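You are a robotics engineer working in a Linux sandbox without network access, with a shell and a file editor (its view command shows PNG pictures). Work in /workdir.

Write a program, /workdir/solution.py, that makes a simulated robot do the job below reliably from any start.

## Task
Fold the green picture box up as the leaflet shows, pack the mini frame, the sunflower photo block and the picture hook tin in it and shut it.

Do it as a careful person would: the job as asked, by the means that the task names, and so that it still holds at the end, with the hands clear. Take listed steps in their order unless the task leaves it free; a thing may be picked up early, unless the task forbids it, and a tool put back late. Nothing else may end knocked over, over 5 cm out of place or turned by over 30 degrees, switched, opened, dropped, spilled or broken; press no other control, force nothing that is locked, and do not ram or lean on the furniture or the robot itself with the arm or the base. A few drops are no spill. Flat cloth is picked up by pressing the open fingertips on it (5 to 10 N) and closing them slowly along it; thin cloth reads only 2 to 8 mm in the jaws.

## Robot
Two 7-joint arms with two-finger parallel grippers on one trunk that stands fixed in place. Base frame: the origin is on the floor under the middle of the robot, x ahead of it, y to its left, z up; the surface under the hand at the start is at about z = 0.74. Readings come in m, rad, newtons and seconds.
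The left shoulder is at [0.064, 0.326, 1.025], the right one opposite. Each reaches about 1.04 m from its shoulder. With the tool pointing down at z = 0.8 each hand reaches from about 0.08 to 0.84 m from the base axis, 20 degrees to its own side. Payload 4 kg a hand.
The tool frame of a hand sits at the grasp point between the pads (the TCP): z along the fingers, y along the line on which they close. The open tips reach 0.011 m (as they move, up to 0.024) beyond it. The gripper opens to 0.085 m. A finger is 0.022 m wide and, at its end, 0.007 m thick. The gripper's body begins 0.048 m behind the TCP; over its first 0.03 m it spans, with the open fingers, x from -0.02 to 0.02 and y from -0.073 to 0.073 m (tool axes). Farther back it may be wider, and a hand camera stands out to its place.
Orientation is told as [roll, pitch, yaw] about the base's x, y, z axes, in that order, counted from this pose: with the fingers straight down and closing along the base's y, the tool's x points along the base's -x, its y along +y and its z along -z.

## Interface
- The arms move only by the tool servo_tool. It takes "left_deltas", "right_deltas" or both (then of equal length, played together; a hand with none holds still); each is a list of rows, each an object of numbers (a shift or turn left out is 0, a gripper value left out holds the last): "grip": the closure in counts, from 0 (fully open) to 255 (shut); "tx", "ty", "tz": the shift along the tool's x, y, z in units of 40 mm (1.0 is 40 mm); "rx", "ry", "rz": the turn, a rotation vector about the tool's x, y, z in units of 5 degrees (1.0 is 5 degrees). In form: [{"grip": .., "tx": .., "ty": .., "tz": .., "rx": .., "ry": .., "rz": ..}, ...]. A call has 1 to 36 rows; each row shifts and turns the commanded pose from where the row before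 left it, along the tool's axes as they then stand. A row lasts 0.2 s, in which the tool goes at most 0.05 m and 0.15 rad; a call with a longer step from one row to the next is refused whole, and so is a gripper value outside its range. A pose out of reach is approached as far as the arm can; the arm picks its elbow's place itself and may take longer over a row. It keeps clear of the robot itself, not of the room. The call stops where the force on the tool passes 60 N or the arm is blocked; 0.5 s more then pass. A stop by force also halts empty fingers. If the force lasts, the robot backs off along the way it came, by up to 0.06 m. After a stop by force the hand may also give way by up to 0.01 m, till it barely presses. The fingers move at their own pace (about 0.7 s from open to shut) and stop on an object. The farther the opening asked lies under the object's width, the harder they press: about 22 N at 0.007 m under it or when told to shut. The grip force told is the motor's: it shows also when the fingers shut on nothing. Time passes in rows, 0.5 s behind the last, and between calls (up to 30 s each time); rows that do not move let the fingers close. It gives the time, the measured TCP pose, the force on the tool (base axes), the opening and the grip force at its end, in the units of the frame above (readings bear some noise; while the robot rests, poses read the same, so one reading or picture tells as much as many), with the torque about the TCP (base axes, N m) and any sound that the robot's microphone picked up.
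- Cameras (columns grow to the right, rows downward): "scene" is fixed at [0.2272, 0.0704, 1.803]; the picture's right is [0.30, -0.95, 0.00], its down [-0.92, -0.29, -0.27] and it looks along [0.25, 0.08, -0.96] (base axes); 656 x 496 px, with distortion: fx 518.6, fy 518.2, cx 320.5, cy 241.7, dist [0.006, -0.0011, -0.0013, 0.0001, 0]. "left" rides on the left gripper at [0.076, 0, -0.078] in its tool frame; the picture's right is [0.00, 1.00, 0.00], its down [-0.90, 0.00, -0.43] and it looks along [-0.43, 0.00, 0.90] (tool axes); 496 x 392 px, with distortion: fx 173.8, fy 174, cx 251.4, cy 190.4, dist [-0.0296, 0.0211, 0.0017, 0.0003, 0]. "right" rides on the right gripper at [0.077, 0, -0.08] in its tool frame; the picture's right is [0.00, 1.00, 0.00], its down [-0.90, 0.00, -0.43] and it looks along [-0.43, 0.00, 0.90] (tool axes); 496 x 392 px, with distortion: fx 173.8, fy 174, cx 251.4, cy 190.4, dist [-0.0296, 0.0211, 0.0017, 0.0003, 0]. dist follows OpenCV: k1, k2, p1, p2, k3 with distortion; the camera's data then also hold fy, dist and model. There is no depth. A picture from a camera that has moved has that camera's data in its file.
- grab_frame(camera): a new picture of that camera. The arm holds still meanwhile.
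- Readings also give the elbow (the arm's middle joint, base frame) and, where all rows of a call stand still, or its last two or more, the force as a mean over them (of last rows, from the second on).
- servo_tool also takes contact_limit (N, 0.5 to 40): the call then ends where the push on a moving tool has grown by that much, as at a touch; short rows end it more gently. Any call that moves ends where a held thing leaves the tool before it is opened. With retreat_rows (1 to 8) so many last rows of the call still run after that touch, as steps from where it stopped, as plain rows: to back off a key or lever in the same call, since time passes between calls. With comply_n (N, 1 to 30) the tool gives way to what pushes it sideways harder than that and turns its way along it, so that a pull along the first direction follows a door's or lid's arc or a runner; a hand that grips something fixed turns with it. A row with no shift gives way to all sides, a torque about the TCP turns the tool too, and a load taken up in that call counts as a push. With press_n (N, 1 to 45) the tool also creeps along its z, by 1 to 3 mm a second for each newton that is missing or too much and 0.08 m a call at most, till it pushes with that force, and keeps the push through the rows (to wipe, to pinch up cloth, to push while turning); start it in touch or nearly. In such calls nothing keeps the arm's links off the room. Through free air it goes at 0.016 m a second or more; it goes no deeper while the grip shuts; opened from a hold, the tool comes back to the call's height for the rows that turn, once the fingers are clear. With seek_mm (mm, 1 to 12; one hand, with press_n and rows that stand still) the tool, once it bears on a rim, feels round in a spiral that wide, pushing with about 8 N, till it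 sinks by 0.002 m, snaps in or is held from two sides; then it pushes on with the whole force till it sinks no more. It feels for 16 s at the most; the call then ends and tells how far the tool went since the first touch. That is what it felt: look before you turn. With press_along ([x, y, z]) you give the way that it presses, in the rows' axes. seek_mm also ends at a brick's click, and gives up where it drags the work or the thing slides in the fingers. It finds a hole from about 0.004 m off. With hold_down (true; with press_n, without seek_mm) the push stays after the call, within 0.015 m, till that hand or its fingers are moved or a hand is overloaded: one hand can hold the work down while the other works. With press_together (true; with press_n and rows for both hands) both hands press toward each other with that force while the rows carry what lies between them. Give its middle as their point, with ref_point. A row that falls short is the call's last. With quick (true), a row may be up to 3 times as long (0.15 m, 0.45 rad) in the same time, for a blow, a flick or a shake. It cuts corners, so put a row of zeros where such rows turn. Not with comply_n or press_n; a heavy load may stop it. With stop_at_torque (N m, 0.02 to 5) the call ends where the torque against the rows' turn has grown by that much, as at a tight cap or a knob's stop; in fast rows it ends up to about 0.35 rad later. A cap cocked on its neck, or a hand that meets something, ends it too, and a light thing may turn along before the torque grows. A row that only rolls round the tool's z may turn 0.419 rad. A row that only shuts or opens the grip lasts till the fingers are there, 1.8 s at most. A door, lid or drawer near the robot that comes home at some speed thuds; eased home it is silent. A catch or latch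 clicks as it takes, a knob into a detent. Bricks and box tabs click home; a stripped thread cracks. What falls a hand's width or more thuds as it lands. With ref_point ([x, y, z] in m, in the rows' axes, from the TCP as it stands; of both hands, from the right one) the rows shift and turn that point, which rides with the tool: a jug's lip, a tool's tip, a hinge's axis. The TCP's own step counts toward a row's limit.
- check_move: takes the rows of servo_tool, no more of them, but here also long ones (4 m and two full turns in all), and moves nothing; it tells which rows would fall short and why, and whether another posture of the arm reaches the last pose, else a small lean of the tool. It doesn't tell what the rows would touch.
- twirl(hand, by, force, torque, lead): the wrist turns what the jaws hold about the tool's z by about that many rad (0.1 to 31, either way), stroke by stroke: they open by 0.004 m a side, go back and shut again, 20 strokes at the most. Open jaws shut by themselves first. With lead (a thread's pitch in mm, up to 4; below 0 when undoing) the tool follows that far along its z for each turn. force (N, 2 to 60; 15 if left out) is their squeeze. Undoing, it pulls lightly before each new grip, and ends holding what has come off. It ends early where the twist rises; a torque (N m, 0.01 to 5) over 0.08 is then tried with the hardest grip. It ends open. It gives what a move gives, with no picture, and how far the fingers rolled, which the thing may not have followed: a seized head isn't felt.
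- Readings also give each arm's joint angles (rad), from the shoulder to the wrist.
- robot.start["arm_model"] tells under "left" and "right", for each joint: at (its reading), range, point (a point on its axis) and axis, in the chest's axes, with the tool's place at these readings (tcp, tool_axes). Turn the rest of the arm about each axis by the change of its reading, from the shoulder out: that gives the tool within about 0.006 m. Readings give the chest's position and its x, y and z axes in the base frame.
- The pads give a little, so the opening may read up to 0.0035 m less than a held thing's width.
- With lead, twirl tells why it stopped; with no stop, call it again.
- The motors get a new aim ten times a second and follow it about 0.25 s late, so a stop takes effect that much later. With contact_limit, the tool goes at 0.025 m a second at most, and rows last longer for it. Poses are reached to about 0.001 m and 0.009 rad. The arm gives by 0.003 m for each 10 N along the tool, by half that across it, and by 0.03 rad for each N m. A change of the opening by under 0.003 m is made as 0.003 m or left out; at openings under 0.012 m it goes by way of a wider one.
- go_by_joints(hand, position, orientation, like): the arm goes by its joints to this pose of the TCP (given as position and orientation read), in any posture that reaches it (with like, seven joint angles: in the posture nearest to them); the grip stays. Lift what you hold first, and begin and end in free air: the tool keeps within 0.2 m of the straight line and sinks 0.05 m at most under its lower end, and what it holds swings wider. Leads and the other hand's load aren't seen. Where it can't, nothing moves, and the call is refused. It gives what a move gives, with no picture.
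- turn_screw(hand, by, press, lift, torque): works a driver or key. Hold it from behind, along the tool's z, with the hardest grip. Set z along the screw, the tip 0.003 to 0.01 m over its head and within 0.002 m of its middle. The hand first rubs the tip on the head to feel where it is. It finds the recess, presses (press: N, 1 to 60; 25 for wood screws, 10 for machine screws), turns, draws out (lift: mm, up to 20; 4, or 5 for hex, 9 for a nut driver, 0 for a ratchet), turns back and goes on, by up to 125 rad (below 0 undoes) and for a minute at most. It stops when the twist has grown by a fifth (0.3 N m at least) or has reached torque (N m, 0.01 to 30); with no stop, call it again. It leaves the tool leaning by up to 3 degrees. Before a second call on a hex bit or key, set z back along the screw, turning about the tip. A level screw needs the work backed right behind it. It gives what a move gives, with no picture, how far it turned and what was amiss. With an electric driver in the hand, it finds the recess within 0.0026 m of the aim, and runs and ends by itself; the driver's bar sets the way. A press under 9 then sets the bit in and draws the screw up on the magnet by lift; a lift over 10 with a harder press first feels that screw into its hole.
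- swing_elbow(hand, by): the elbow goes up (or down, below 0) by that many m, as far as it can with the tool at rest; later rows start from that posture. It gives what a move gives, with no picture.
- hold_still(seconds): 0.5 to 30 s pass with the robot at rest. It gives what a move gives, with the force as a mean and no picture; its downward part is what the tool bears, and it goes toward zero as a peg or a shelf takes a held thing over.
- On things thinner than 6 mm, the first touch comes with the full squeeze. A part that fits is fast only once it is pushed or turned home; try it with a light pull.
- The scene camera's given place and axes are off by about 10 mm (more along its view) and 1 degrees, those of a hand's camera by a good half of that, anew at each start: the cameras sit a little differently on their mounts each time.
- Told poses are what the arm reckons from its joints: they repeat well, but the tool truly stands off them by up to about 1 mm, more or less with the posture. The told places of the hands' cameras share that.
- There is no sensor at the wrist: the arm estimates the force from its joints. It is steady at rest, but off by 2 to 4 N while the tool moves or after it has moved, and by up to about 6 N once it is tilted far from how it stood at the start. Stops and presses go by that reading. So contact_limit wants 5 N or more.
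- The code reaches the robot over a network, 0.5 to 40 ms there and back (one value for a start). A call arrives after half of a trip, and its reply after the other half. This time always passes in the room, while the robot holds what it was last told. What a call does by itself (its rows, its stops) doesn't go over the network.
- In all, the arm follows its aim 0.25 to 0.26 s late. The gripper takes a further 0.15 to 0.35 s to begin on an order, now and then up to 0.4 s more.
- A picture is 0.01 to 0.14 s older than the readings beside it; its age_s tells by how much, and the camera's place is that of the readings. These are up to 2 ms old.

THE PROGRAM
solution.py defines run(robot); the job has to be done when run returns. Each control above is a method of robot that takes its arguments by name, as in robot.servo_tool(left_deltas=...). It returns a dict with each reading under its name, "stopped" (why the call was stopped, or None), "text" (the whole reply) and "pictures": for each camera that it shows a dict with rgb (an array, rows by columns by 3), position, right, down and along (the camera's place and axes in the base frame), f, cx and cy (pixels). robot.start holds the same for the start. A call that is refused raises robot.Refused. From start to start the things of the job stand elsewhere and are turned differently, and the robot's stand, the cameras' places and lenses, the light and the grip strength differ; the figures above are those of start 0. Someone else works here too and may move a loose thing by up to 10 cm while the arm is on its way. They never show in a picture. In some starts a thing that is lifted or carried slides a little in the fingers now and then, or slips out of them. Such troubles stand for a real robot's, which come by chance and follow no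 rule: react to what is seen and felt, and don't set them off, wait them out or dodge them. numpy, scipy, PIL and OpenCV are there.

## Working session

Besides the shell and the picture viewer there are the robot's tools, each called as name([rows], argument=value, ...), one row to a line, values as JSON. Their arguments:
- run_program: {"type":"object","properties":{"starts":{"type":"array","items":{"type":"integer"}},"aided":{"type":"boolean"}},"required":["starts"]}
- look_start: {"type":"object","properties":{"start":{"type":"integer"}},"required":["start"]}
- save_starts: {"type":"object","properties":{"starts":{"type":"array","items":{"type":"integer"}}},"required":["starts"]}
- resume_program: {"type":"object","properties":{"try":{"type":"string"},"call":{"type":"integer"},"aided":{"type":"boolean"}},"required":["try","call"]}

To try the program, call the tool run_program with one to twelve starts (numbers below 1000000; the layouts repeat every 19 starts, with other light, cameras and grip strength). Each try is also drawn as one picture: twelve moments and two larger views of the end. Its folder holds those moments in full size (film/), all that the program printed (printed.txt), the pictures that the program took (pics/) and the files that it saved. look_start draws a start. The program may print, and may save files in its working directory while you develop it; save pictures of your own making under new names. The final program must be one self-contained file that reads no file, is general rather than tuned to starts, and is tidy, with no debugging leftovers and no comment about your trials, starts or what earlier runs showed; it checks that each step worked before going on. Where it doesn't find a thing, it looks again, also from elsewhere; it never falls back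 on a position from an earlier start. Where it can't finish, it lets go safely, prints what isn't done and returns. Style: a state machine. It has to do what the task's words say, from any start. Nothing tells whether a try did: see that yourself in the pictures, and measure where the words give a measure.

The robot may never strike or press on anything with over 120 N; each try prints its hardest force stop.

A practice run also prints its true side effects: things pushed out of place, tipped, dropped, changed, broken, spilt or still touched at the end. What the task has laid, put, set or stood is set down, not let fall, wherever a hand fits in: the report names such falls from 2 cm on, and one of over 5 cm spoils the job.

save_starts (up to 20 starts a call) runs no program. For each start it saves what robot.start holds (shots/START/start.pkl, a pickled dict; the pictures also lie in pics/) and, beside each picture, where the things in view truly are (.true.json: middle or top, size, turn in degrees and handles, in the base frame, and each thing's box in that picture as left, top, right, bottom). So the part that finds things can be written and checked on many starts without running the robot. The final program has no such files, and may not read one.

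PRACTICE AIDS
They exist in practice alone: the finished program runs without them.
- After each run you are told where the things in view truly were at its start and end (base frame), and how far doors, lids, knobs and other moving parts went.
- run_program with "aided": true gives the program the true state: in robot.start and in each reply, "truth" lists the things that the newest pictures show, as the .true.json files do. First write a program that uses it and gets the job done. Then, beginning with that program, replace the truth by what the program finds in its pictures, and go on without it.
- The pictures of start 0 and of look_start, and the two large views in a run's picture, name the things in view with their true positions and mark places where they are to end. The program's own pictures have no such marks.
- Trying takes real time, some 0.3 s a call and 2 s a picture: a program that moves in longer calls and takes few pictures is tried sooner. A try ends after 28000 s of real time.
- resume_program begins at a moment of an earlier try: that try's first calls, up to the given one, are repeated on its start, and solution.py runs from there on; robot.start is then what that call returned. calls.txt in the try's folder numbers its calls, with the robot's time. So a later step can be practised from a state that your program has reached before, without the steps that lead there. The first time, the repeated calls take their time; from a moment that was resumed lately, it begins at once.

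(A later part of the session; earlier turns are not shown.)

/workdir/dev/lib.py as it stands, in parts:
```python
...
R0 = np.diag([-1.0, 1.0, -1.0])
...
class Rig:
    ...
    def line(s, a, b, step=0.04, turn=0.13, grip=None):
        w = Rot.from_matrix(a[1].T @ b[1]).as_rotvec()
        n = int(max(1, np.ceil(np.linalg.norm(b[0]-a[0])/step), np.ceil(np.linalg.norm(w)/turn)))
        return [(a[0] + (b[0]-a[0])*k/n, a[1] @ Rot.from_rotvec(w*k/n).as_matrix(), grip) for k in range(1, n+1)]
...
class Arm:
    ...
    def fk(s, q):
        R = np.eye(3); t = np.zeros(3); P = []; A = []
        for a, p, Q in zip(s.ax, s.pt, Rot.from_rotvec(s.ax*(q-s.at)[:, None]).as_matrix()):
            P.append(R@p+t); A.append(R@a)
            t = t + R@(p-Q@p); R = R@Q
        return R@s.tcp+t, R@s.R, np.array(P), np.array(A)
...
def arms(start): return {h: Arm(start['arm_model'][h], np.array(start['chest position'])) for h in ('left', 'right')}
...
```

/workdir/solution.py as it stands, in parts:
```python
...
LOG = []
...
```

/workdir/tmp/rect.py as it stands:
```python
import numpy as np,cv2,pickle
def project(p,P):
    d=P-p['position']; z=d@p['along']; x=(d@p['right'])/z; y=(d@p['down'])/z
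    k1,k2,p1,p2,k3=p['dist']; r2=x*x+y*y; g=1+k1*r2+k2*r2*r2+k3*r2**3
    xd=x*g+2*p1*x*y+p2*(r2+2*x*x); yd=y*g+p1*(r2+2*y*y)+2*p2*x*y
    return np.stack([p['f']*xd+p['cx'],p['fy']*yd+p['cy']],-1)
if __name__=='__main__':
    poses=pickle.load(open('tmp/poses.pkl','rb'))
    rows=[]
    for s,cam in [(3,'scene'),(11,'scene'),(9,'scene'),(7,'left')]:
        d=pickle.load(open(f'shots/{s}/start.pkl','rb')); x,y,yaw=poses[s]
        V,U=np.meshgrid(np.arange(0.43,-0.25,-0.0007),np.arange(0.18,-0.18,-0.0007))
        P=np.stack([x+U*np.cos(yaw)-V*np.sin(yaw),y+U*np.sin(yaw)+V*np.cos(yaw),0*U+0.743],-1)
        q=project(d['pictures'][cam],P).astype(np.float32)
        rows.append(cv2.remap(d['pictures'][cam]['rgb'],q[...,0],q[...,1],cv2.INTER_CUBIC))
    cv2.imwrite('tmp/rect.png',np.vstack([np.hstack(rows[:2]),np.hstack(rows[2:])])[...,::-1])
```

resume_program(try="004_start0", call=4, aided=true)

```text
start 0: the program ran to its end; ended at 70 s after 34 calls; force stops 0; side effects: picture box is still touched; picture: runs/009_start0/film.png
truly, at the start (base frame, m): green picture box middle [0.552, 0.218, 0.741], turned -10.0 degrees; mini frame middle [0.479, -0.131, 0.748], turned -62.0 degrees; green picture box inside top [0.553, 0.22, 0.743], turned -10.0 degrees; sunflower photo block middle [0.664, -0.159, 0.748], turned -14.0 degrees; picture hook tin middle [0.409, -0.04, 0.748], turned -66.0 degrees; green picture box left side middle [0.431, 0.24, 0.741], turned to 0.0 degrees (shut 90.0, open 0.0); green picture box left back ear middle [0.454, 0.366, 0.741], turned to 0.0 degrees (shut 90.0, open 0.0); green picture box back wall middle [0.575, 0.344, 0.741], turned to -0.0 degrees (shut 90.0, open 0.0); green picture box left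 front ear middle [0.408, 0.115, 0.741], turned to -0.0 degrees (shut 90.0, open 0.0); green picture box front wall middle [0.529, 0.092, 0.741], turned to -0.0 degrees (shut 90.0, open 0.0); green picture box wall top middle [0.524, 0.062, 0.741], turned to -0.0 degrees (shut 90.0, open 0.0); green picture box right side middle [0.673, 0.196, 0.741], turned to 0.0 degrees (shut 90.0, open 0.0); green picture box left lid wing middle [0.487, 0.489, 0.741], turned to 0.0 degrees (shut 90.0, open 0.0); green picture box inner wall middle [0.518, 0.033, 0.741], turned to 0.0 degrees (shut 90.0, open 0.0); green picture box right back ear middle [0.696, 0.321, 0.741], turned to 0.0 degrees (shut 90.0, open 0.0); green picture box lid middle [0.598, 0.465, 0.741], turned to 0.0 degrees (shut 90.0, open 0.0)
truly, at the end (base frame, m): green picture box middle [0.553, 0.218, 0.741], turned -10.0 degrees; mini frame middle [0.479, -0.131, 0.748], turned -62.0 degrees; green picture box inside top [0.553, 0.22, 0.743], turned -10.0 degrees; sunflower photo block middle [0.664, -0.159, 0.748], turned -14.0 degrees; picture hook tin middle [0.409, -0.04, 0.748], turned -66.0 degrees; green picture box left side middle [0.434, 0.239, 0.753], turned to 25.7 degrees (shut 90.0, open 0.0); green picture box back wall middle [0.575, 0.345, 0.741], turned to 0.1 degrees (shut 90.0, open 0.0); green picture box left front ear middle [0.412, 0.114, 0.753], turned to -0.0 degrees (shut 90.0, open 0.0); green picture box left back ear middle [0.457, 0.365, 0.753], turned to 0.1 degrees (shut 90.0, open 0.0); green picture box right side middle [0.674, 0.197, 0.742], turned to 0.1 degrees (shut 90.0, open 0.0); green picture box right back ear middle [0.696, 0.322, 0.742], turned to 0.1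 degrees (shut 90.0, open 0.0); green picture box front wall middle [0.531, 0.092, 0.742], turned to -0.0 degrees (shut 90.0, open 0.0); green picture box wall top middle [0.525, 0.063, 0.742], turned to -0.0 degrees (shut 90.0, open 0.0); green picture box lid middle [0.597, 0.466, 0.742], turned to -0.1 degrees (shut 90.0, open 0.0); green picture box inner wall middle [0.52, 0.034, 0.742], turned to -0.0 degrees (shut 90.0, open 0.0); green picture box right front ear middle [0.652, 0.071, 0.742], turned to -0.0 degrees (shut 90.0, open 0.0)
truly, parts that move: green picture box left side turns from 90 (shut) to 0 (open) degrees: 0 at the start, 0 to 53.7 on the way, 25.7 at the end; green picture box left back ear turns from 90 (shut) to 0 (open) degrees: 0 at the start, 0 to 0.1 on the way, 0.1 at the end; green picture box back wall turns from 90 (shut) to 0 (open) degrees: -0 at the start, -0 to 0.1 on the way, 0.1 at the end; green picture box left front ear turns from 90 (shut) to 0 (open) degrees: -0 at the start, -0 to -0 on the way, -0 at the end; green picture box front wall turns from 90 (shut) to 0 (open) degrees: -0 at the start, -0 to -0 on the way, -0 at the end; green picture box wall top turns from 90 (shut) to 0 (open) degrees: -0 at the start, -0 to -0 on the way, -0 at the end; green picture box right side turns from 90 (shut) to 0 (open) degrees: 0 at the start, 0 to 0.1 on the way, 0.1 at the end; green picture box left lid wing turns from 90 (shut) to 0 (open) degrees: 0 at the start, 0 to 0 on the way, 0 at the end
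, 0.741],-10,0 Ls=22 | r F=[-11.5  -0.4  -1.6] e=[-13.4  -0.3  -2.8] g=85.4
a36        t=44 box=[0.553, 0.218, 0.741],-10,0 Ls=31 | r F=[-10.9  -0.5   0.8] e=[-12.8  -0.2  -1.3] g=85.4
a45        t=45 box=[0.553, 0.218, 0.741],-10,0 Ls=41 | r F=[-10.4  -1.    2.8] e=[-12.1  -0.1  -0.3] g=85.4
off        t=47 box=[0.553, 0.218, 0.741],-10,0 Ls=15 | r F=[0.8 0.  0.2] e=[-0.  -1.3  1.1] g=85.0
wait       t=51 box=[0.553, 0.218, 0.741],-10,0 Ls=15
flat       t=53 box=[0.553, 0.218, 0.741],-10,0  | r F=[1.  0.5 4.1] e=[ 0.  -0.1  2.6] g=85.0
off        t=54 box=[0.553, 0.218, 0.741],-10,0 Ls=9 | r F=[ 0.3 -0.   0.3] e=[-0.2 -1.3  1.1] g=85.0
==== 0.0135 0 1
down       t=56 box=[0.553, 0.218, 0.741],-10,0 Ls=9 | l F=[ 6.  -1.7 32.9] e=[10.1 -1.2 19.3] g=87.0 | r F=[-0.  -0.9  2.7] e=[-0.1 -0.8  2. ] g=85.0
push       t=58 box=[0.553, 0.218, 0.741],-10,0 Ls=9 | l F=[ 6.5 -1.7 32.3] e=[10.1 -1.1 19.3] g=87.0 | r F=[-12.1  -4.4   4.2] e=[-10.7  -0.    1.7] g=85.4
a3         t=59 box=[0.553, 0.218, 0.741],-10,0 Ls=16 | r F=[-11.8  -0.4   2.6] e=[-10.2   0.3   0.4] g=85.4
a6         t=60 box=[0.553, 0.218, 0.741],-10,0 Ls=21 | r F=[-11.5  -2.    4. ] e=[-9.8  0.1  0.4] g=85.4
a10        t=62 box=[0.553, 0.218, 0.741],-10,0 Ls=26 | r F=[-11.   -2.2   4.7] e=[-9.2  0.3  2.2] g=85.4
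a14        t=63 box=[0.553, 0.218, 0.741],-10,0 Ls=33 | r F=[-9.4 -1.2  7. ] e=[-8.   0.4  4. ] g=86.2
a18        t=64 box=[0.553, 0.218, 0.741],-10,0 Ls=39 | r F=[-9.2 -3.7  9.7] e=[-6.6  0.4  5.4] g=86.6
a22        t=65 box=[0.553, 0.218, 0.741],-10,0 Ls=44 | r F=[-8.9 -4.7 12.1] e=[-5.2  0.6  6.5] g=87.0
a28        t=66 box=[0.553, 0.218, 0.741],-10,0 Ls=53 | r F=[-6.  -3.1 12. ] e=[-2.4  0.7  8.6] g=87.4
   >> right hand out of reach, approached as far as the arm can: row 1 (row 1: joint 4 at its end (1 is at the shoulder); short by 0.002 m and 0.07 rad)
   q right [0.761, 1.525, -0.15, 0.042, -0.218, 1.817, -2.557] [-0.0039  0.0014  0.0086]
a36        t=66 box=[0.553, 0.218, 0.741],-10,0 Ls=53 | r F=[-6.4 -3.5 12.6] e=[-4.1  0.7  8.6] g=87.4
   >> right hand out of reach, approached as far as the arm can: row 1 (row 1: joint 4 at its end (1 is at the shoulder); short by 0.002 m and 0.052 rad)
   q right [0.756, 1.517, -0.155, 0.066, -0.223, 1.803, -2.553] [-0.0052  0.0016  0.0093]
a45        t=67 box=[0.553, 0.218, 0.741],-10,0 Ls=54 | r F=[-3.   0.8 13.3] e=[-5.4  0.7  9.3] g=87.4
off        t=70 box=[0.553, 0.218, 0.741],-10,0 Ls=26 | r F=[ 0.2 -0.6 -0.1] e=[-16.4  -3.5 -10.2] g=85.0
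```

```bash
cd /workdir; head -12 $(ls -d runs/* | tail -1)/printed.txt
```

```text
==== 0.0135 1 0
down       t=34 box=[0.552, 0.218, 0.741],-10,0  | l F=[ 6.  -1.8 32.6] e=[10.  -1.4 19.3] g=87.0 | r F=[ 1.  -0.3  3.2] e=[-0.1 -1.1  2.1] g=85.0
push       t=36 box=[0.552, 0.218, 0.741],-10,0  | l F=[ 6.5 -1.9 32.3] e=[10.  -1.4 19.3] g=87.0 | r F=[-13.9  -4.1   6.3] e=[-12.3  -0.    1.4] g=85.4
a3         t=37 box=[0.552, 0.218, 0.741],-10,0 Ls=3 | r F=[-11.2  -0.8   0.2] e=[-12.5   0.1  -2.9] g=85.4
a6         t=38 box=[0.552, 0.218, 0.741],-10,0 Ls=6 | r F=[-11.   -0.1  -1.9] e=[-12.4   0.3  -2. ] g=85.4
a10        t=40 box=[0.553, 0.218, 0.741],-10,0 Ls=6 | r F=[-10.    0.7  -1.5] e=[-12.9  -0.   -3.1] g=85.4
a14        t=40 box=[0.553, 0.218, 0.741],-10,0 Ls=9 | r F=[-10.3   0.1  -2.3] e=[-12.8  -0.1  -3.3] g=85.4
a18        t=41 box=[0.553, 0.218, 0.741],-10,0 Ls=12 | r F=[-10.4   0.4  -3.5] e=[-13.4  -0.2  -3.9] g=85.4
a22        t=42 box=[0.553, 0.218, 0.741],-10,0 Ls=16 | r F=[-10.9   0.1  -3.5] e=[-13.6  -0.4  -4. ] g=85.4
a28        t=43 box=[0.553, 0.218, 0.741],-10,0 Ls=22 | r F=[-11.5  -0.4  -1.6] e=[-13.4  -0.3  -2.8] g=85.4
a36        t=44 box=[0.553, 0.218, 0.741],-10,0 Ls=31 | r F=[-10.9  -0.5   0.8] e=[-12.8  -0.2  -1.3] g=85.4
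a45        t=45 box=[0.553, 0.218, 0.741],-10,0 Ls=41 | r F=[-10.4  -1.    2.8] e=[-12.1  -0.1  -0.3] g=85.4
```

```bash
cd /workdir && cat > tmp/fitc.py <<'E'
import sys; sys.path.insert(0,'dev')
from lib import *
from scipy.optimize import nnls
A=arms(pickle.load(open('shots/0/start.pkl','rb')))
X=[];Y=[]
for r in ('007','008','009'):
    for tag,rep,cmd in pickle.load(open(f'runs/{r}_start0/log.pkl','rb'))[:23]:
        for h in ('left','right'):
            F=np.array(rep[h+'_force']);M=np.array(rep[h+'_moment'])
            if np.linalg.norm(F)<5: continue
            q=np.array(rep[h+'_joint angles']); p,R,P,Ax=A[h].fk(q)
            J=np.vstack([np.cross(Ax,p-P).T,Ax.T]); tau=J.T@np.r_[F,M]
            Rm=Rot.from_euler('xyz',rep[h+'_orientation']).as_matrix()@R0
            e=np.r_[np.array(rep[h+'_position'])-cmd[h][0],Rot.from_matrix(Rm@cmd[h][1].T).as_rotvec()]
            W=np.r_[1,1,1,.3,.3,.3]
            X.append(W[:,None]*J*tau);Y.append(W*e)
            if tag in('push','a14'): print(r,tag,h,q,e.round(4),F,M,(p-rep[h+'_position']).round(4))
X=np.vstack(X);Y=np.hstack(Y);c,res=nnls(X,Y);print(c,1/c,np.std(X@c-Y),np.std(Y))
E
python3 tmp/fitc.py
```

```text
007 push left [-0.23   0.948 -0.049  1.532 -0.571  0.942 -0.78 ] [ 0.0061 -0.0025  0.0146 -0.0047 -0.0176 -0.0007] [ 1.9 -0.7 25.6] [-0.34 -0.27  0.1 ] [ 0.0002 -0.0001 -0.0007]
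007 push right [ 0.965  1.105  0.017  0.974  0.01   1.047 -2.709] [-0.0071  0.0017  0.0015  0.0062  0.0064  0.0062] [-7.2  0.8  6. ] [-0.16  0.23  0.  ] [-0.0001 -0.     -0.001 ]
008 push left [-0.232  0.946 -0.051  1.538 -0.574  0.935 -0.775] [ 0.0065 -0.0026  0.0164 -0.0054 -0.021   0.0003] [ 2.1 -2.2 28.5] [-0.07 -0.32  0.18] [ 0.0006 -0.0002 -0.0006]
008 push right [ 0.965  1.105  0.017  0.974  0.01   1.047 -2.709] [-0.0075  0.0017  0.0015  0.0062  0.0064  0.0062] [-6.8  1.2  6.4] [-0.17  0.38 -0.01] [ 0.0003 -0.     -0.001 ]
008 a14 left [-0.232  0.946 -0.051  1.539 -0.574  0.935 -0.775] [ 0.0066 -0.0026  0.0164 -0.0054 -0.021   0.0013] [ 2.2 -2.6 28.6] [-0.04 -0.31  0.23] [ 0.     -0.0003 -0.0007]
008 a14 right [ 0.965  1.089  0.021  0.967  0.01   1.07  -2.705] [-0.0072  0.0011 -0.004   0.0049  0.0046  0.0062] [-6.5  1.8 -2.4] [ 0.1   0.1  -0.01] [ 0.0003 -0.     -0.0008]
008 push left [-0.232  0.946 -0.051  1.539 -0.574  0.934 -0.775] [ 0.0066 -0.0026  0.0164 -0.0054 -0.021   0.0013] [ 2.4 -2.5 28.2] [-0.05 -0.3   0.24] [ 0.0003 -0.0002 -0.0008]
008 push right [ 0.958  1.107  0.003  0.969  0.024  1.051 -2.714] [-0.0103  0.0022  0.0015  0.0056  0.0085  0.0082] [-12.2  -0.1   4.9] [-0.11  0.09 -0.01] [ 0.0005 -0.     -0.0008]
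008 a14 left [-0.234  0.944 -0.051  1.541 -0.578  0.932 -0.777] [ 0.0072 -0.0024  0.0164 -0.0055 -0.0219  0.0078] [ 3.3 -2.8 28.3] [-0.02 -0.29  0.37] [0.0003 0.0001 0.    ]
008 a14 right [ 0.956  1.093  0.005  0.958  0.024  1.077 -2.707] [-0.0091  0.0016 -0.0038  0.0025  0.0081  0.0092] [-9.3  1.7 -1.8] [ 0.01  0.14 -0.05] [ 0.0002  0.     -0.001 ]
008 push left [-0.234  0.944 -0.051  1.541 -0.578  0.932 -0.777] [ 0.0072 -0.0024  0.0164 -0.0055 -0.0219  0.0078] [ 3.1 -2.6 28. ] [-0.04 -0.31  0.4 ] [0.0003 0.0001 0.    ]
008 push right [ 0.963  1.105  0.016  0.974  0.016  1.047 -2.707] [-0.0059  0.0006  0.0016  0.0039  0.0048  0.0082] [-6.9 -0.7  4.7] [-0.12  0.12  0.11] [ 0.0006 -0.0003 -0.0011]
008 a14 left [-0.234  0.944 -0.051  1.541 -0.578  0.93  -0.777] [ 0.0072 -0.0024  0.0164 -0.0055 -0.0219  0.0078] [ 2.8 -2.6 28.2] [-0.06 -0.33  0.4 ] [ 0.0008  0.0004 -0.0002]
008 a14 right [ 0.719  0.92  -0.22   1.538 -0.098  0.305 -2.485] [-0.0065  0.0008 -0.0032  0.0025  0.0045  0.0074] [-4.6  1.1 -2.7] [ 0.21  0.11 -0.11] [0.001  0.0006 0.0003]
009 push left [-0.22   0.939 -0.056  1.559 -0.583  0.915 -0.775] [ 0.0096 -0.0032  0.0193 -0.0059 -0.0235 -0.0022] [ 6.1 -3.  32.3] [-0.05 -0.21  0.1 ] [ 0.0001  0.0005 -0.0007]
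009 push right [ 0.972  1.119  0.026  0.941  0.002  1.068 -2.704] [-0.0121  0.0022  0.0014  0.0034  0.0079  0.0102] [-14.4  -1.5   6.3] [-0.1   0.    0.01] [ 0.0001  0.0007 -0.001 ]
009 a14 left [-0.22   0.939 -0.058  1.56  -0.585  0.913 -0.777] [ 0.0099 -0.0031  0.0193 -0.0061 -0.0244  0.0013] [ 6.1 -3.1 32.5] [-0.07 -0.23  0.18] [ 0.0001 -0.0008 -0.0005]
009 a14 right [ 0.674  0.932 -0.278  1.562 -0.089  0.246 -2.468] [-0.0127  0.0022 -0.0033 -0.0027  0.0116  0.0089] [-10.1   1.9  -2.3] [ 0.26  0.4  -0.07] [ 0.0001  0.0006 -0.0003]
009 push left [-0.222  0.937 -0.058  1.562 -0.586  0.911 -0.775] [ 0.0098 -0.0029  0.0193 -0.0062 -0.0253  0.0038] [ 6.1 -2.8 32.3] [-0.05 -0.22  0.21] [0.0005 0.0001 0.    ]
009 push right [ 0.963  1.119  0.01   0.941  0.017  1.068 -2.71 ] [-0.0106  0.0019  0.0017  0.0064  0.0074  0.0062] [-12.7  -2.1   4.2] [0.04 0.01 0.  ] [-0.0003  0.     -0.0012]
009 a14 left [-0.222  0.937 -0.058  1.562 -0.586  0.909 -0.775] [ 0.0098 -0.0029  0.0193 -0.0062 -0.0253  0.0038] [ 6.  -2.7 32.5] [-0.02 -0.23  0.22] [ 0.001   0.0004 -0.0002]
009 a14 right [ 0.829  1.237 -0.093  0.656 -0.094  1.358 -2.578] [-0.0078  0.0018  0.004   0.0025  0.0027  0.0131] [-9.5  0.5  7. ] [-0.23  0.17  0.2 ] [0.0011 0.0001 0.0002]
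[0.0018 0.002  0.0005 0.0002 0.0024 0.0039 0.025 ] [ 570.8906  495.013  2120.6002 5401.434   422.7531  257.8535   40.0161] 0.001013783354995362 0.007074262046020038
```

```bash
cd /workdir && cat > tmp/top.py <<'E'
import numpy as np,cv2,pickle,sys
sys.path.insert(0,'tmp')
from rect import project
ims=[]
for s in range(19):
    d=pickle.load(open(f'shots/{s}/start.pkl','rb'))
    k=0.0033
    Yy,X=np.meshgrid(np.arange(0.85,-0.45,-k),np.arange(1.0,0.1,-k))
    q=project(d['pictures']['scene'],np.stack([X,Yy,0*X+0.74],-1)).astype(np.float32)
    im=cv2.remap(d['pictures']['scene']['rgb'],q[...,0],q[...,1],cv2.INTER_LINEAR)
    for x in np.arange(0.2,1,0.1): cv2.line(im,(0,int((1-x)/k)),(8,int((1-x)/k)),(255,255,0)); cv2.putText(im,f'{x:.1f}',(9,int((1-x)/k)+3),0,0.3,(255,255,0))
    for y in np.arange(-0.4,0.85,0.2): cv2.line(im,(int((.85-y)/k),0),(int((.85-y)/k),8),(255,255,0)); cv2.putText(im,f'{y:.1f}',(int((.85-y)/k)-8,18),0,0.3,(255,255,0))
    cv2.putText(im,str(s),(360,260),0,0.6,(255,0,0),2)
    ims.append(im)
ims.append(0*im)
cv2.imwrite('tmp/a.png',np.vstack([np.hstack(ims[i:i+5]) for i in range(0,20,5)])[...,::-1])
E
python3 tmp/top.py
```

```text
(no output)
```

View /workdir/tmp/a.png

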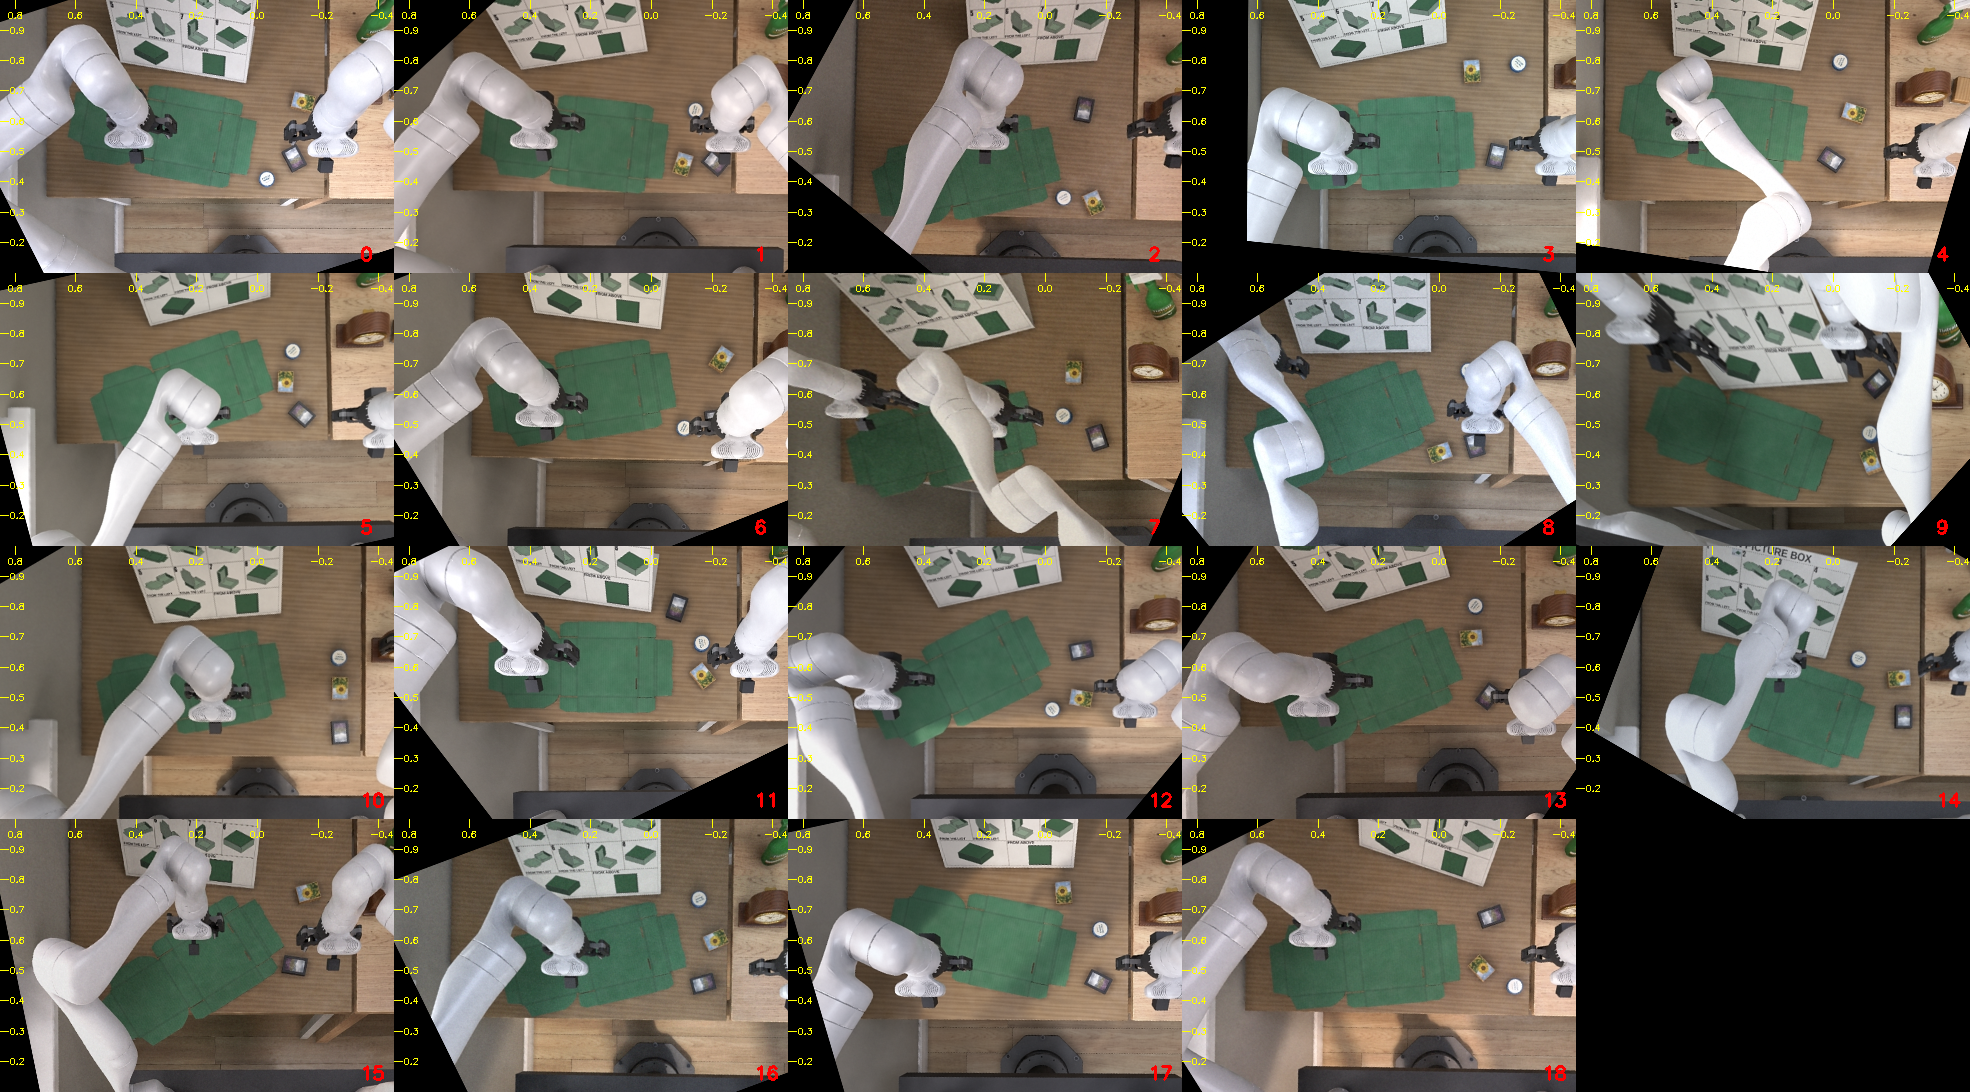

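```bash
cd /workdir && mkdir -p src && cat > src/10_base.py <<'E'
"""Fold the green picture box, pack the three things in it and shut it."""
from collections import namedtuple

import cv2
import numpy as np
from scipy.optimize import least_squares
from scipy.spatial.transform import Rotation

LEFT, RIGHT = "left", "right"
HANDS = (LEFT, RIGHT)

# The box's frame lies on the table under the middle of its floor: x runs from the near side
# to the far side, y from the front wall to the back wall. Lengths in m, angles in degrees.
CARD = 0.003
SIDE_X = 0.0965
WALL_Y = 0.1015
EAR_Y = 0.0982
WALL = 0.053
EAR = 0.0585
WALL_TOP = 0.007
INNER_WALL = 0.052
LID = 0.193
WING_X = 0.092
WING = 0.044
FLAP = 0.045

OPEN = 0.085
FINGER = 0.007
HALF_FINGER_WIDTH = 0.011
TOOL_DOWN = np.diag([-1.0, 1.0, -1.0])
JOINT_STIFFNESS = np.array([570.0, 500.0, 1500.0, 3000.0, 420.0, 260.0, 40.0])


# ---------------------------------------------------------------- geometry

def vec(*values):
    return np.array(values, float)


def sin(angle):
    return np.sin(np.radians(angle))


def cos(angle):
    return np.cos(np.radians(angle))


def rot_x(a):
    return np.array([[1, 0, 0], [0, cos(a), -sin(a)], [0, sin(a), cos(a)]])


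def rot_y(a):
    return np.array([[cos(a), 0, sin(a)], [0, 1, 0], [-sin(a), 0, cos(a)]])


def rot_z(a):
    return np.array([[cos(a), -sin(a), 0], [sin(a), cos(a), 0], [0, 0, 1]])


def ramp(value, start, end):
    """0 before start, 1 behind end, linear between."""
    return float(np.clip((value - start) / (end - start), 0, 1))


def down(azimuth):
    """Tool axes with the fingers straight down and the hand camera toward that azimuth."""
    return rot_z(azimuth - 180) @ TOOL_DOWN


def tip_reach(gap):
    """How far the fingertips stand beyond the TCP at this opening."""
    return np.sqrt(0.0575 ** 2 - (min(max(gap, 0), OPEN) / 2 - 0.0057) ** 2) - 0.033


# A TCP pose in the base frame, with the opening and the force that the tips are to exert.
Aim = namedtuple("Aim", "position axes gap force")


class Frame:
    """A level frame on the table."""

    def __init__(self, x, y, z, yaw):
        self.origin = vec(x, y, z)
        self.yaw = yaw
        self.axes = rot_z(yaw)

    def to_base(self, points):
        return self.origin + np.asarray(points, float) @ self.axes.T

    def to_local(self, points):
        return (np.asarray(points, float) - self.origin) @ self.axes

    def aim(self, point, axes, gap=0.0, spot=(0, 0, 0), force=(0, 0, 0)):
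        """The aim that puts a spot of the hand (tool axes, from between the tips) at the point."""
        axes = self.axes @ axes
        position = self.to_base(point) - axes @ (vec(*spot) + vec(0, 0, tip_reach(gap)))
        return Aim(position, axes, gap, self.axes @ vec(*force))


class StepFailed(Exception):
    """A step did not come out as it should."""


# ---------------------------------------------------------------- arms

class ArmModel:
    """Kinematics of one arm, and how it gives under a load."""

    def __init__(self, model, chest):
        self.zero = np.array(model["at"])
        self.low, self.high = np.array(model["range"]).T
        self.points = np.array(model["point"]) + chest
        axes = np.array(model["axis"])
        self.joint_axes = axes / np.linalg.norm(axes, axis=1, keepdims=True)
        self.tcp = np.array(model["tcp"]) + chest
        self.tool_axes = np.array(model["tool_axes"]).T

    def forward(self, joints):
        """The TCP's position, its axes and its Jacobian."""
        turn, shift = np.eye(3), np.zeros(3)
        points, axes = [], []
        steps = Rotation.from_rotvec(self.joint_axes * (joints - self.zero)[:, None]).as_matrix()
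        for axis, point, step in zip(self.joint_axes, self.points, steps):
            points.append(turn @ point + shift)
            axes.append(turn @ axis)
            shift = shift + turn @ (point - step @ point)
            turn = turn @ step
        tcp = turn @ self.tcp + shift
        jacobian = np.vstack([np.cross(axes, tcp - np.array(points)).T, np.array(axes).T])
        return tcp, turn @ self.tool_axes, jacobian

    def posture(self, aim):
        """Joint angles that reach the aim with the elbow up."""
        reach = aim.position - self.points[0]
        heading = np.arctan2(reach[1], reach[0]) * self.joint_axes[0][2]
        weights = vec(1, 1, 1, 0.3, 0.3, 0.3)
        found = []
        for wrist in (-2.0, 0.0, 2.0):
            joints = vec(heading, 0.5, 0, 1.6, 0, 1.0, wrist)
            for _ in range(40):
                tcp, axes, jacobian = self.forward(joints)
                turn = Rotation.from_matrix(aim.axes @ axes.T).as_rotvec()
                error = weights * np.r_[aim.position - tcp, turn]
                jacobian = weights[:, None] * jacobian
                jacobian[:, 2] = 0
                step = jacobian.T @ np.linalg.solve(jacobian @ jacobian.T + 1e-4 * np.eye(6), error)
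                joints = np.clip(joints + step / max(1, np.abs(step).max() / 0.4), self.low, self.high)
            found.append((np.linalg.norm(error), tuple(joints)))
        return np.array(min(found)[1])

    def compliance(self, joints):
        """The fingertips' shift for each newton on them (a 3 by 3 matrix)."""
        _, axes, jacobian = self.forward(joints)
        at_tips = jacobian[:3] + np.cross(jacobian[3:].T, axes[:, 2] * 0.018).T
        return at_tips / JOINT_STIFFNESS @ at_tips.T


class Arms:
    """Moves the two hands through aims and keeps the newest readings."""

    def __init__(self, robot):
        self.robot = robot
        self.reading = robot.start
        chest = np.array(robot.start["chest position"])
        self.models = {hand: ArmModel(robot.start["arm_model"][hand], chest) for hand in HANDS}
        self.aims, self.commanded = {}, {}
        for hand in HANDS:
            self.resync(hand, self.gap(hand))

    def pose(self, hand):
        axes = Rotation.from_euler("xyz", self.reading[hand + "_orientation"]).as_matrix()
        return np.array(self.reading[hand + "_position"]), axes @ TOOL_DOWN

    def gap(self, hand):
        return self.reading[hand + "_finger_gap"]

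    def joints(self, hand):
        return np.array(self.reading[hand + "_joint angles"])

    def spot(self, hand, spot=(0, 0, 0)):
        """Where a spot of the hand (tool axes, from between the tips) is."""
        position, axes = self.pose(hand)
        return position + axes @ (vec(*spot) + vec(0, 0, tip_reach(self.gap(hand))))

    def push(self, hand):
        """The force that the hand exerts."""
        return -np.array(self.reading[hand + "_force"])

    def resync(self, hand, gap=None):
        """Takes the measured pose as the commanded one, as after a stop."""
        self.commanded[hand] = self.pose(hand)
        gap = self.aims[hand].gap if gap is None else gap
        self.aims[hand] = Aim(*self.commanded[hand], gap, np.zeros(3))

    def call(self, tool, **arguments):
        self.reading = getattr(self.robot, tool)(**arguments)
        return self.reading

    def picture(self, camera):
        return self.robot.grab_frame(camera=camera)["pictures"][camera]

    def _fill_in(self, hand, way, step, turn):
        """The way, cut into aims that lie one row apart."""
        aims, start = [], self.aims[hand]
        for end in way:
            twist = Rotation.from_matrix(start.axes.T @ end.axes).as_rotvec()
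            rows = int(np.ceil(max(np.linalg.norm(end.position - start.position) / step,
                                   np.linalg.norm(twist) / np.radians(turn),
                                   np.linalg.norm(end.force - start.force) / 8.0, 0.5)))
            for part in np.arange(1, rows + 1) / rows:
                aims.append(Aim(start.position + part * (end.position - start.position),
                                start.axes @ Rotation.from_rotvec(part * twist).as_matrix(),
                                end.gap, start.force + part * (end.force - start.force)))
            start = end
        return aims

    def _rows(self, hand, aims):
        give = self.models[hand].compliance(self.joints(hand))
        position, axes = self.commanded[hand]
        rows = []
        for aim in aims:
            goal = aim.position + give @ aim.force
            shift = axes.T @ (goal - position) / 0.04
            turn = Rotation.from_matrix(axes.T @ aim.axes).as_rotvec(degrees=True) / 5
            grip = np.clip(255 * (1 - aim.gap / OPEN), 0, 255)
            values = map(float, (*shift, *turn, grip))
            rows.append(dict(zip(("tx", "ty", "tz", "rx", "ry", "rz", "grip"), values)))
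            position, axes = goal, aim.axes
        return rows, (position, axes)

    def move(self, ways, step=0.035, turn=7.5, **options):
        """Plays each hand's way of aims. Tells whether a contact_limit ended it early."""
        paths = {hand: self._fill_in(hand, way, step, turn) for hand, way in ways.items()}
        length = max(map(len, paths.values()))
        for first in range(0, length, 36):
            arguments, ends = dict(options), {}
            for hand, path in paths.items():
                aims = (path + path[-1:] * (length - len(path)))[first:first + 36]
                arguments[hand + "_deltas"], commanded = self._rows(hand, aims)
                ends[hand] = aims[-1], commanded
            reply = self.call("servo_tool", **arguments)
            short = [hand for hand in paths if hand + " hand out of reach" in reply["text"]]
            for hand in paths:
                self.aims[hand], self.commanded[hand] = ends[hand]
                if reply["stopped"] or hand in short:
                    self.resync(hand)
            if reply["stopped"] and "contact_limit" in options:
                return True
            if reply["stopped"] or short:
                raise StepFailed(reply["stopped"] or f"the {short[0]} hand does not reach")
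        return False

    def go(self, hand, *way, **options):
        return self.move({hand: way}, **options)

    def rise(self, hand, by, **options):
        aim = self.aims[hand]
        self.go(hand, aim._replace(force=np.zeros(3)),
                aim._replace(position=aim.position + vec(0, 0, by), force=np.zeros(3)), **options)

    def go_by_joints(self, hand, aim):
        """Goes to the aim and ends with the elbow up."""
        orientation = Rotation.from_matrix(aim.axes @ TOOL_DOWN.T).as_euler("xyz")
        reply = self.call("go_by_joints", hand=hand, position=aim.position.tolist(),
                          orientation=orientation.tolist(),
                          like=self.models[hand].posture(aim).tolist())
        self.resync(hand)
        if reply["stopped"]:
            raise StepFailed(reply["stopped"])

E
cat > src/90_dev.py <<'E'

# ======================= development harness
import pickle, time
np.set_printoptions(precision=4, suppress=True, linewidth=200)
SH = {'left side':'Ls','right side':'Rs','left front ear':'LF','right front ear':'RF','left back ear':'LB','right back ear':'RB','front wall':'fw','wall top':'wt','inner wall':'iw','back wall':'bw','lid':'lid','left lid wing':'Lw','right lid wing':'Rw','lid flap':'fl'}
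TRUTH = {}; NOW = {}; LOG = []; PICS = []
def note(rep):
    NOW.clear()
    for t in rep.get('truth', []) or []:
        n = t['name'].replace('green picture box', 'box').replace('box ', ''); TRUTH[n] = NOW[n] = t
def truebox():
    b = TRUTH['box']; c = np.array(b['centre']); ys = []
    for n, a in (('left side',180),('right side',0),('front wall',-90),('back wall',90)):
        if n in NOW:
            d = np.array(NOW[n]['pivot'])-c; ys.append((np.degrees(np.arctan2(d[1], d[0]))-a-b['yaw']+180) % 360-180)
    return Frame(c[0], c[1], 0.74, b['yaw']+np.clip(np.mean(ys+[0]),-.5,.5))
def tstate():
    o = ''
    if 'box' in NOW: b = NOW['box']; o += f"box={b['centre'][0]:.3f},{b['centre'][1]:.3f},{b['centre'][2]:.3f},{b['yaw']:.0f},{b['tilt']} "
    return o + ' '.join(f"{k}={NOW[n]['now']:.0f}" for n, k in SH.items() if n in NOW and abs(NOW[n]['now'])>0.9)
import sys
_call = Arms.call; _pic = Arms.picture; NCALL = [0]
def where():
    f = sys._getframe(2); names = []
    while f:
        if f.f_code.co_name not in ('move','go','rise','call','run','picture') and f.f_globals is globals(): names.append(f'{f.f_code.co_name}:{f.f_lineno}')
        f = f.f_back
    return names[0] if names else ''
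def call(self, tool, **a):
    rep = _call(self, tool, **a); note(rep); NCALL[0] += 1
    o = f"{NCALL[0]} {rep['t']:.0f}s {where()} " + tstate()
    for h in HANDS:
        if h+'_deltas' in a or a.get('hand') == h or np.linalg.norm(rep[h+'_force']) > 5:
            B = truebox() if 'box' in TRUTH else (JOB[0].box if JOB and JOB[0].box else Frame(0,0,.74,0))
            p = B.to_local(self.spot(h))*1000; F = B.axes.T @ self.push(h)
            o += f" |{h[0]} {p[0]:.1f},{p[1]:.1f},{p[2]:.1f} F{F[0]:.0f},{F[1]:.0f},{F[2]:.0f} g{self.gap(h)*1000:.1f}"
    print(o)
    for l in rep['text'].split('\n'):
        if not l.startswith(('t:', 'left_', 'right_', 'chest', 'left joints', 'right joints', 'truth')): print('   >>', l[:230], rep['left_joint angles'] if 'left hand' in l else '', rep['right_joint angles'] if 'right hand' in l else '')
    LOG.append((NCALL[0], {k: v for k, v in rep.items() if k != 'pictures'}, dict(self.commanded), a))
    return rep
def picture(self, cam):
    rep = self.robot.grab_frame(camera=cam); note(rep); NCALL[0] += 1
    print(f"{NCALL[0]} pic {cam} {where()} " + tstate())
    PICS.append((NCALL[0], cam, where(), rep['pictures'][cam], dict(NOW), {k: v for k, v in self.reading.items() if k not in ('pictures','text')}))
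    return rep['pictures'][cam]
Arms.call = call; Arms.picture = picture
JOB = []
def dump():
    pickle.dump(LOG, open('log.pkl', 'wb')); pickle.dump(PICS, open('pics.pkl', 'wb'))
def run(robot):
    note(robot.start)
    try: experiment(robot)
    except StepFailed as e: print('FAILED', e)
    finally: dump()
E
cat > src/50_job.py <<'E'

class Job:
    def __init__(self, robot):
        self.arms = Arms(robot)
        self.box = None

    def local(self, hand, spot=(0, 0, 0)):
        return self.box.to_local(self.arms.spot(hand, spot))

    def press_aim(self, hand, x, y, z, force, gap=0.07, box=None, lean=30):
        side = 1 if hand == LEFT else -1
        return (box or self.box).aim((x, y, z), rot_x(-side * lean) @ down(90 * side), gap,
                                     (HALF_FINGER_WIDTH, 0, 0), force)

    def hold(self, hand, x, y, force, **shape):
        self.arms.go(hand, self.press_aim(hand, x, y, 0.012, (0, 0, 0), **shape))
        self.arms.go(hand, self.press_aim(hand, x, y, CARD, (0, 0, 0), **shape),
                     self.press_aim(hand, x, y, CARD - 0.001, force, **shape), step=0.005)

    def slide(self, hand, x, y, goal):
        self.hold(hand, x, y, (0, 0, -9), gap=OPEN)
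        box = self.box
        way = []
        for part in np.linspace(0, 1, 9)[1:]:
            frame = Frame(*(box.origin + part * (goal.origin - box.origin)), box.yaw + part * (goal.yaw - box.yaw))
            way.append(self.press_aim(hand, x, y, CARD - 0.001, (0, 0, -9), OPEN, frame))
        self.arms.go(hand, *way, step=0.008, turn=2)
        self.arms.rise(hand, 0.02)

    def fold_side(self, side):
        arms, box = self.arms, self.box
        y = 0.025
        pad = (0, side * OPEN / 2, 0)
        upright = rot_y(2.2 * side) @ down(90)
        radius = WALL - 0.0018

        def at(out, z, force=(0, 0), roll=0):
            return box.aim((side * (SIDE_X + out), y, z), rot_x(-roll) @ upright, OPEN, pad,
                           (side * force[0], 0, force[1]))

        def lifting(angle):
            inward, onward = 12 * (1 - ramp(angle, 35, 70)), 4.5 * ramp(angle, -3, 14)
            force = (-inward * cos(angle) - onward * sin(angle), -inward * sin(angle) + onward * cos(angle))
            roll = ramp(angle, 3, 10) - ramp(angle, 45, 80)
            return at(radius * cos(angle), min(0.94 * radius * sin(angle), 0.037), force, 28 * roll)

        def bending(angle):
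            return at(0.04 * cos(angle) + 0.001 * sin(angle), 0.04 * sin(angle) + 0.002, (-6 * sin(angle), 6 * cos(angle)))

        arms.go(LEFT, at(WALL + 0.005, 0.07), at(WALL + 0.005, 0.012))
        arms.go(LEFT, at(WALL + 0.005, -0.0005), at(WALL + 0.005, -0.0005, (0, -3)), at(radius, -0.0005, (-13, -3)), step=0.004)
        arms.go(LEFT, *map(lifting, (0, 1, 2, 3, 4, 5, 6)))
        arms.go(LEFT, *map(lifting, (7, 8, 9, 10, 12, 14, 16)))
        arms.go(LEFT, *map(lifting, (18, 20, 22, 25, 28, 32, 36)))
        arms.go(LEFT, *map(lifting, range(42, 91, 6)))
        arms.go(LEFT, *map(bending, range(95, 121, 5)))
        arms.go(LEFT, at(0.02, 0.04), step=0.01)
        arms.go(LEFT, *map(bending, range(95, 126, 5)))
        arms.go(LEFT, at(0.02, 0.04), step=0.01)
        arms.go(LEFT, at(0.02, 0.075))
E
cat > dev/x.py <<'E'
def experiment(robot):
    j = Job(robot); JOB.append(j); a = j.arms; j.box = truebox()
    W = Frame(0,0,0.74,0)
    a.go_by_joints(LEFT, W.aim((0.48,0.36,0.24), down(90), OPEN))
    a.go_by_joints(RIGHT, W.aim((0.48,-0.05,0.24), down(-90), OPEN))
    a.go(RIGHT, j.press_aim(RIGHT,0,0,0.08,(0,0,0),OPEN))
    j.slide(RIGHT, 0, 0, Frame(0.52,0.22,0.74,0))
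    a.picture('scene'); j.box = truebox()
    j.hold(RIGHT, -0.015, -0.05, (5,0,-32)); j.fold_side(1)
    a.rise(RIGHT, 0.01); j.box = truebox()
    j.hold(RIGHT, 0.015, -0.05, (-5,0,-32)); j.fold_side(-1)
    a.picture('scene'); a.picture('left'); a.picture('right')
E
cat > mk.sh <<'E'
#!/bin/bash
cd /workdir; cat src/[0-8]*.py src/90_dev.py "$@" > solution.py; python3 -m py_compile solution.py; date
E
cat > last.sh <<'E'
#!/bin/bash
cd /workdir; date; d=$(ls -d runs/* | tail -1); echo $d; cat $d/printed.txt
E
chmod +x last.sh; ./mk.sh dev/x.py
```

```text
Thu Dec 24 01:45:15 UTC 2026
```

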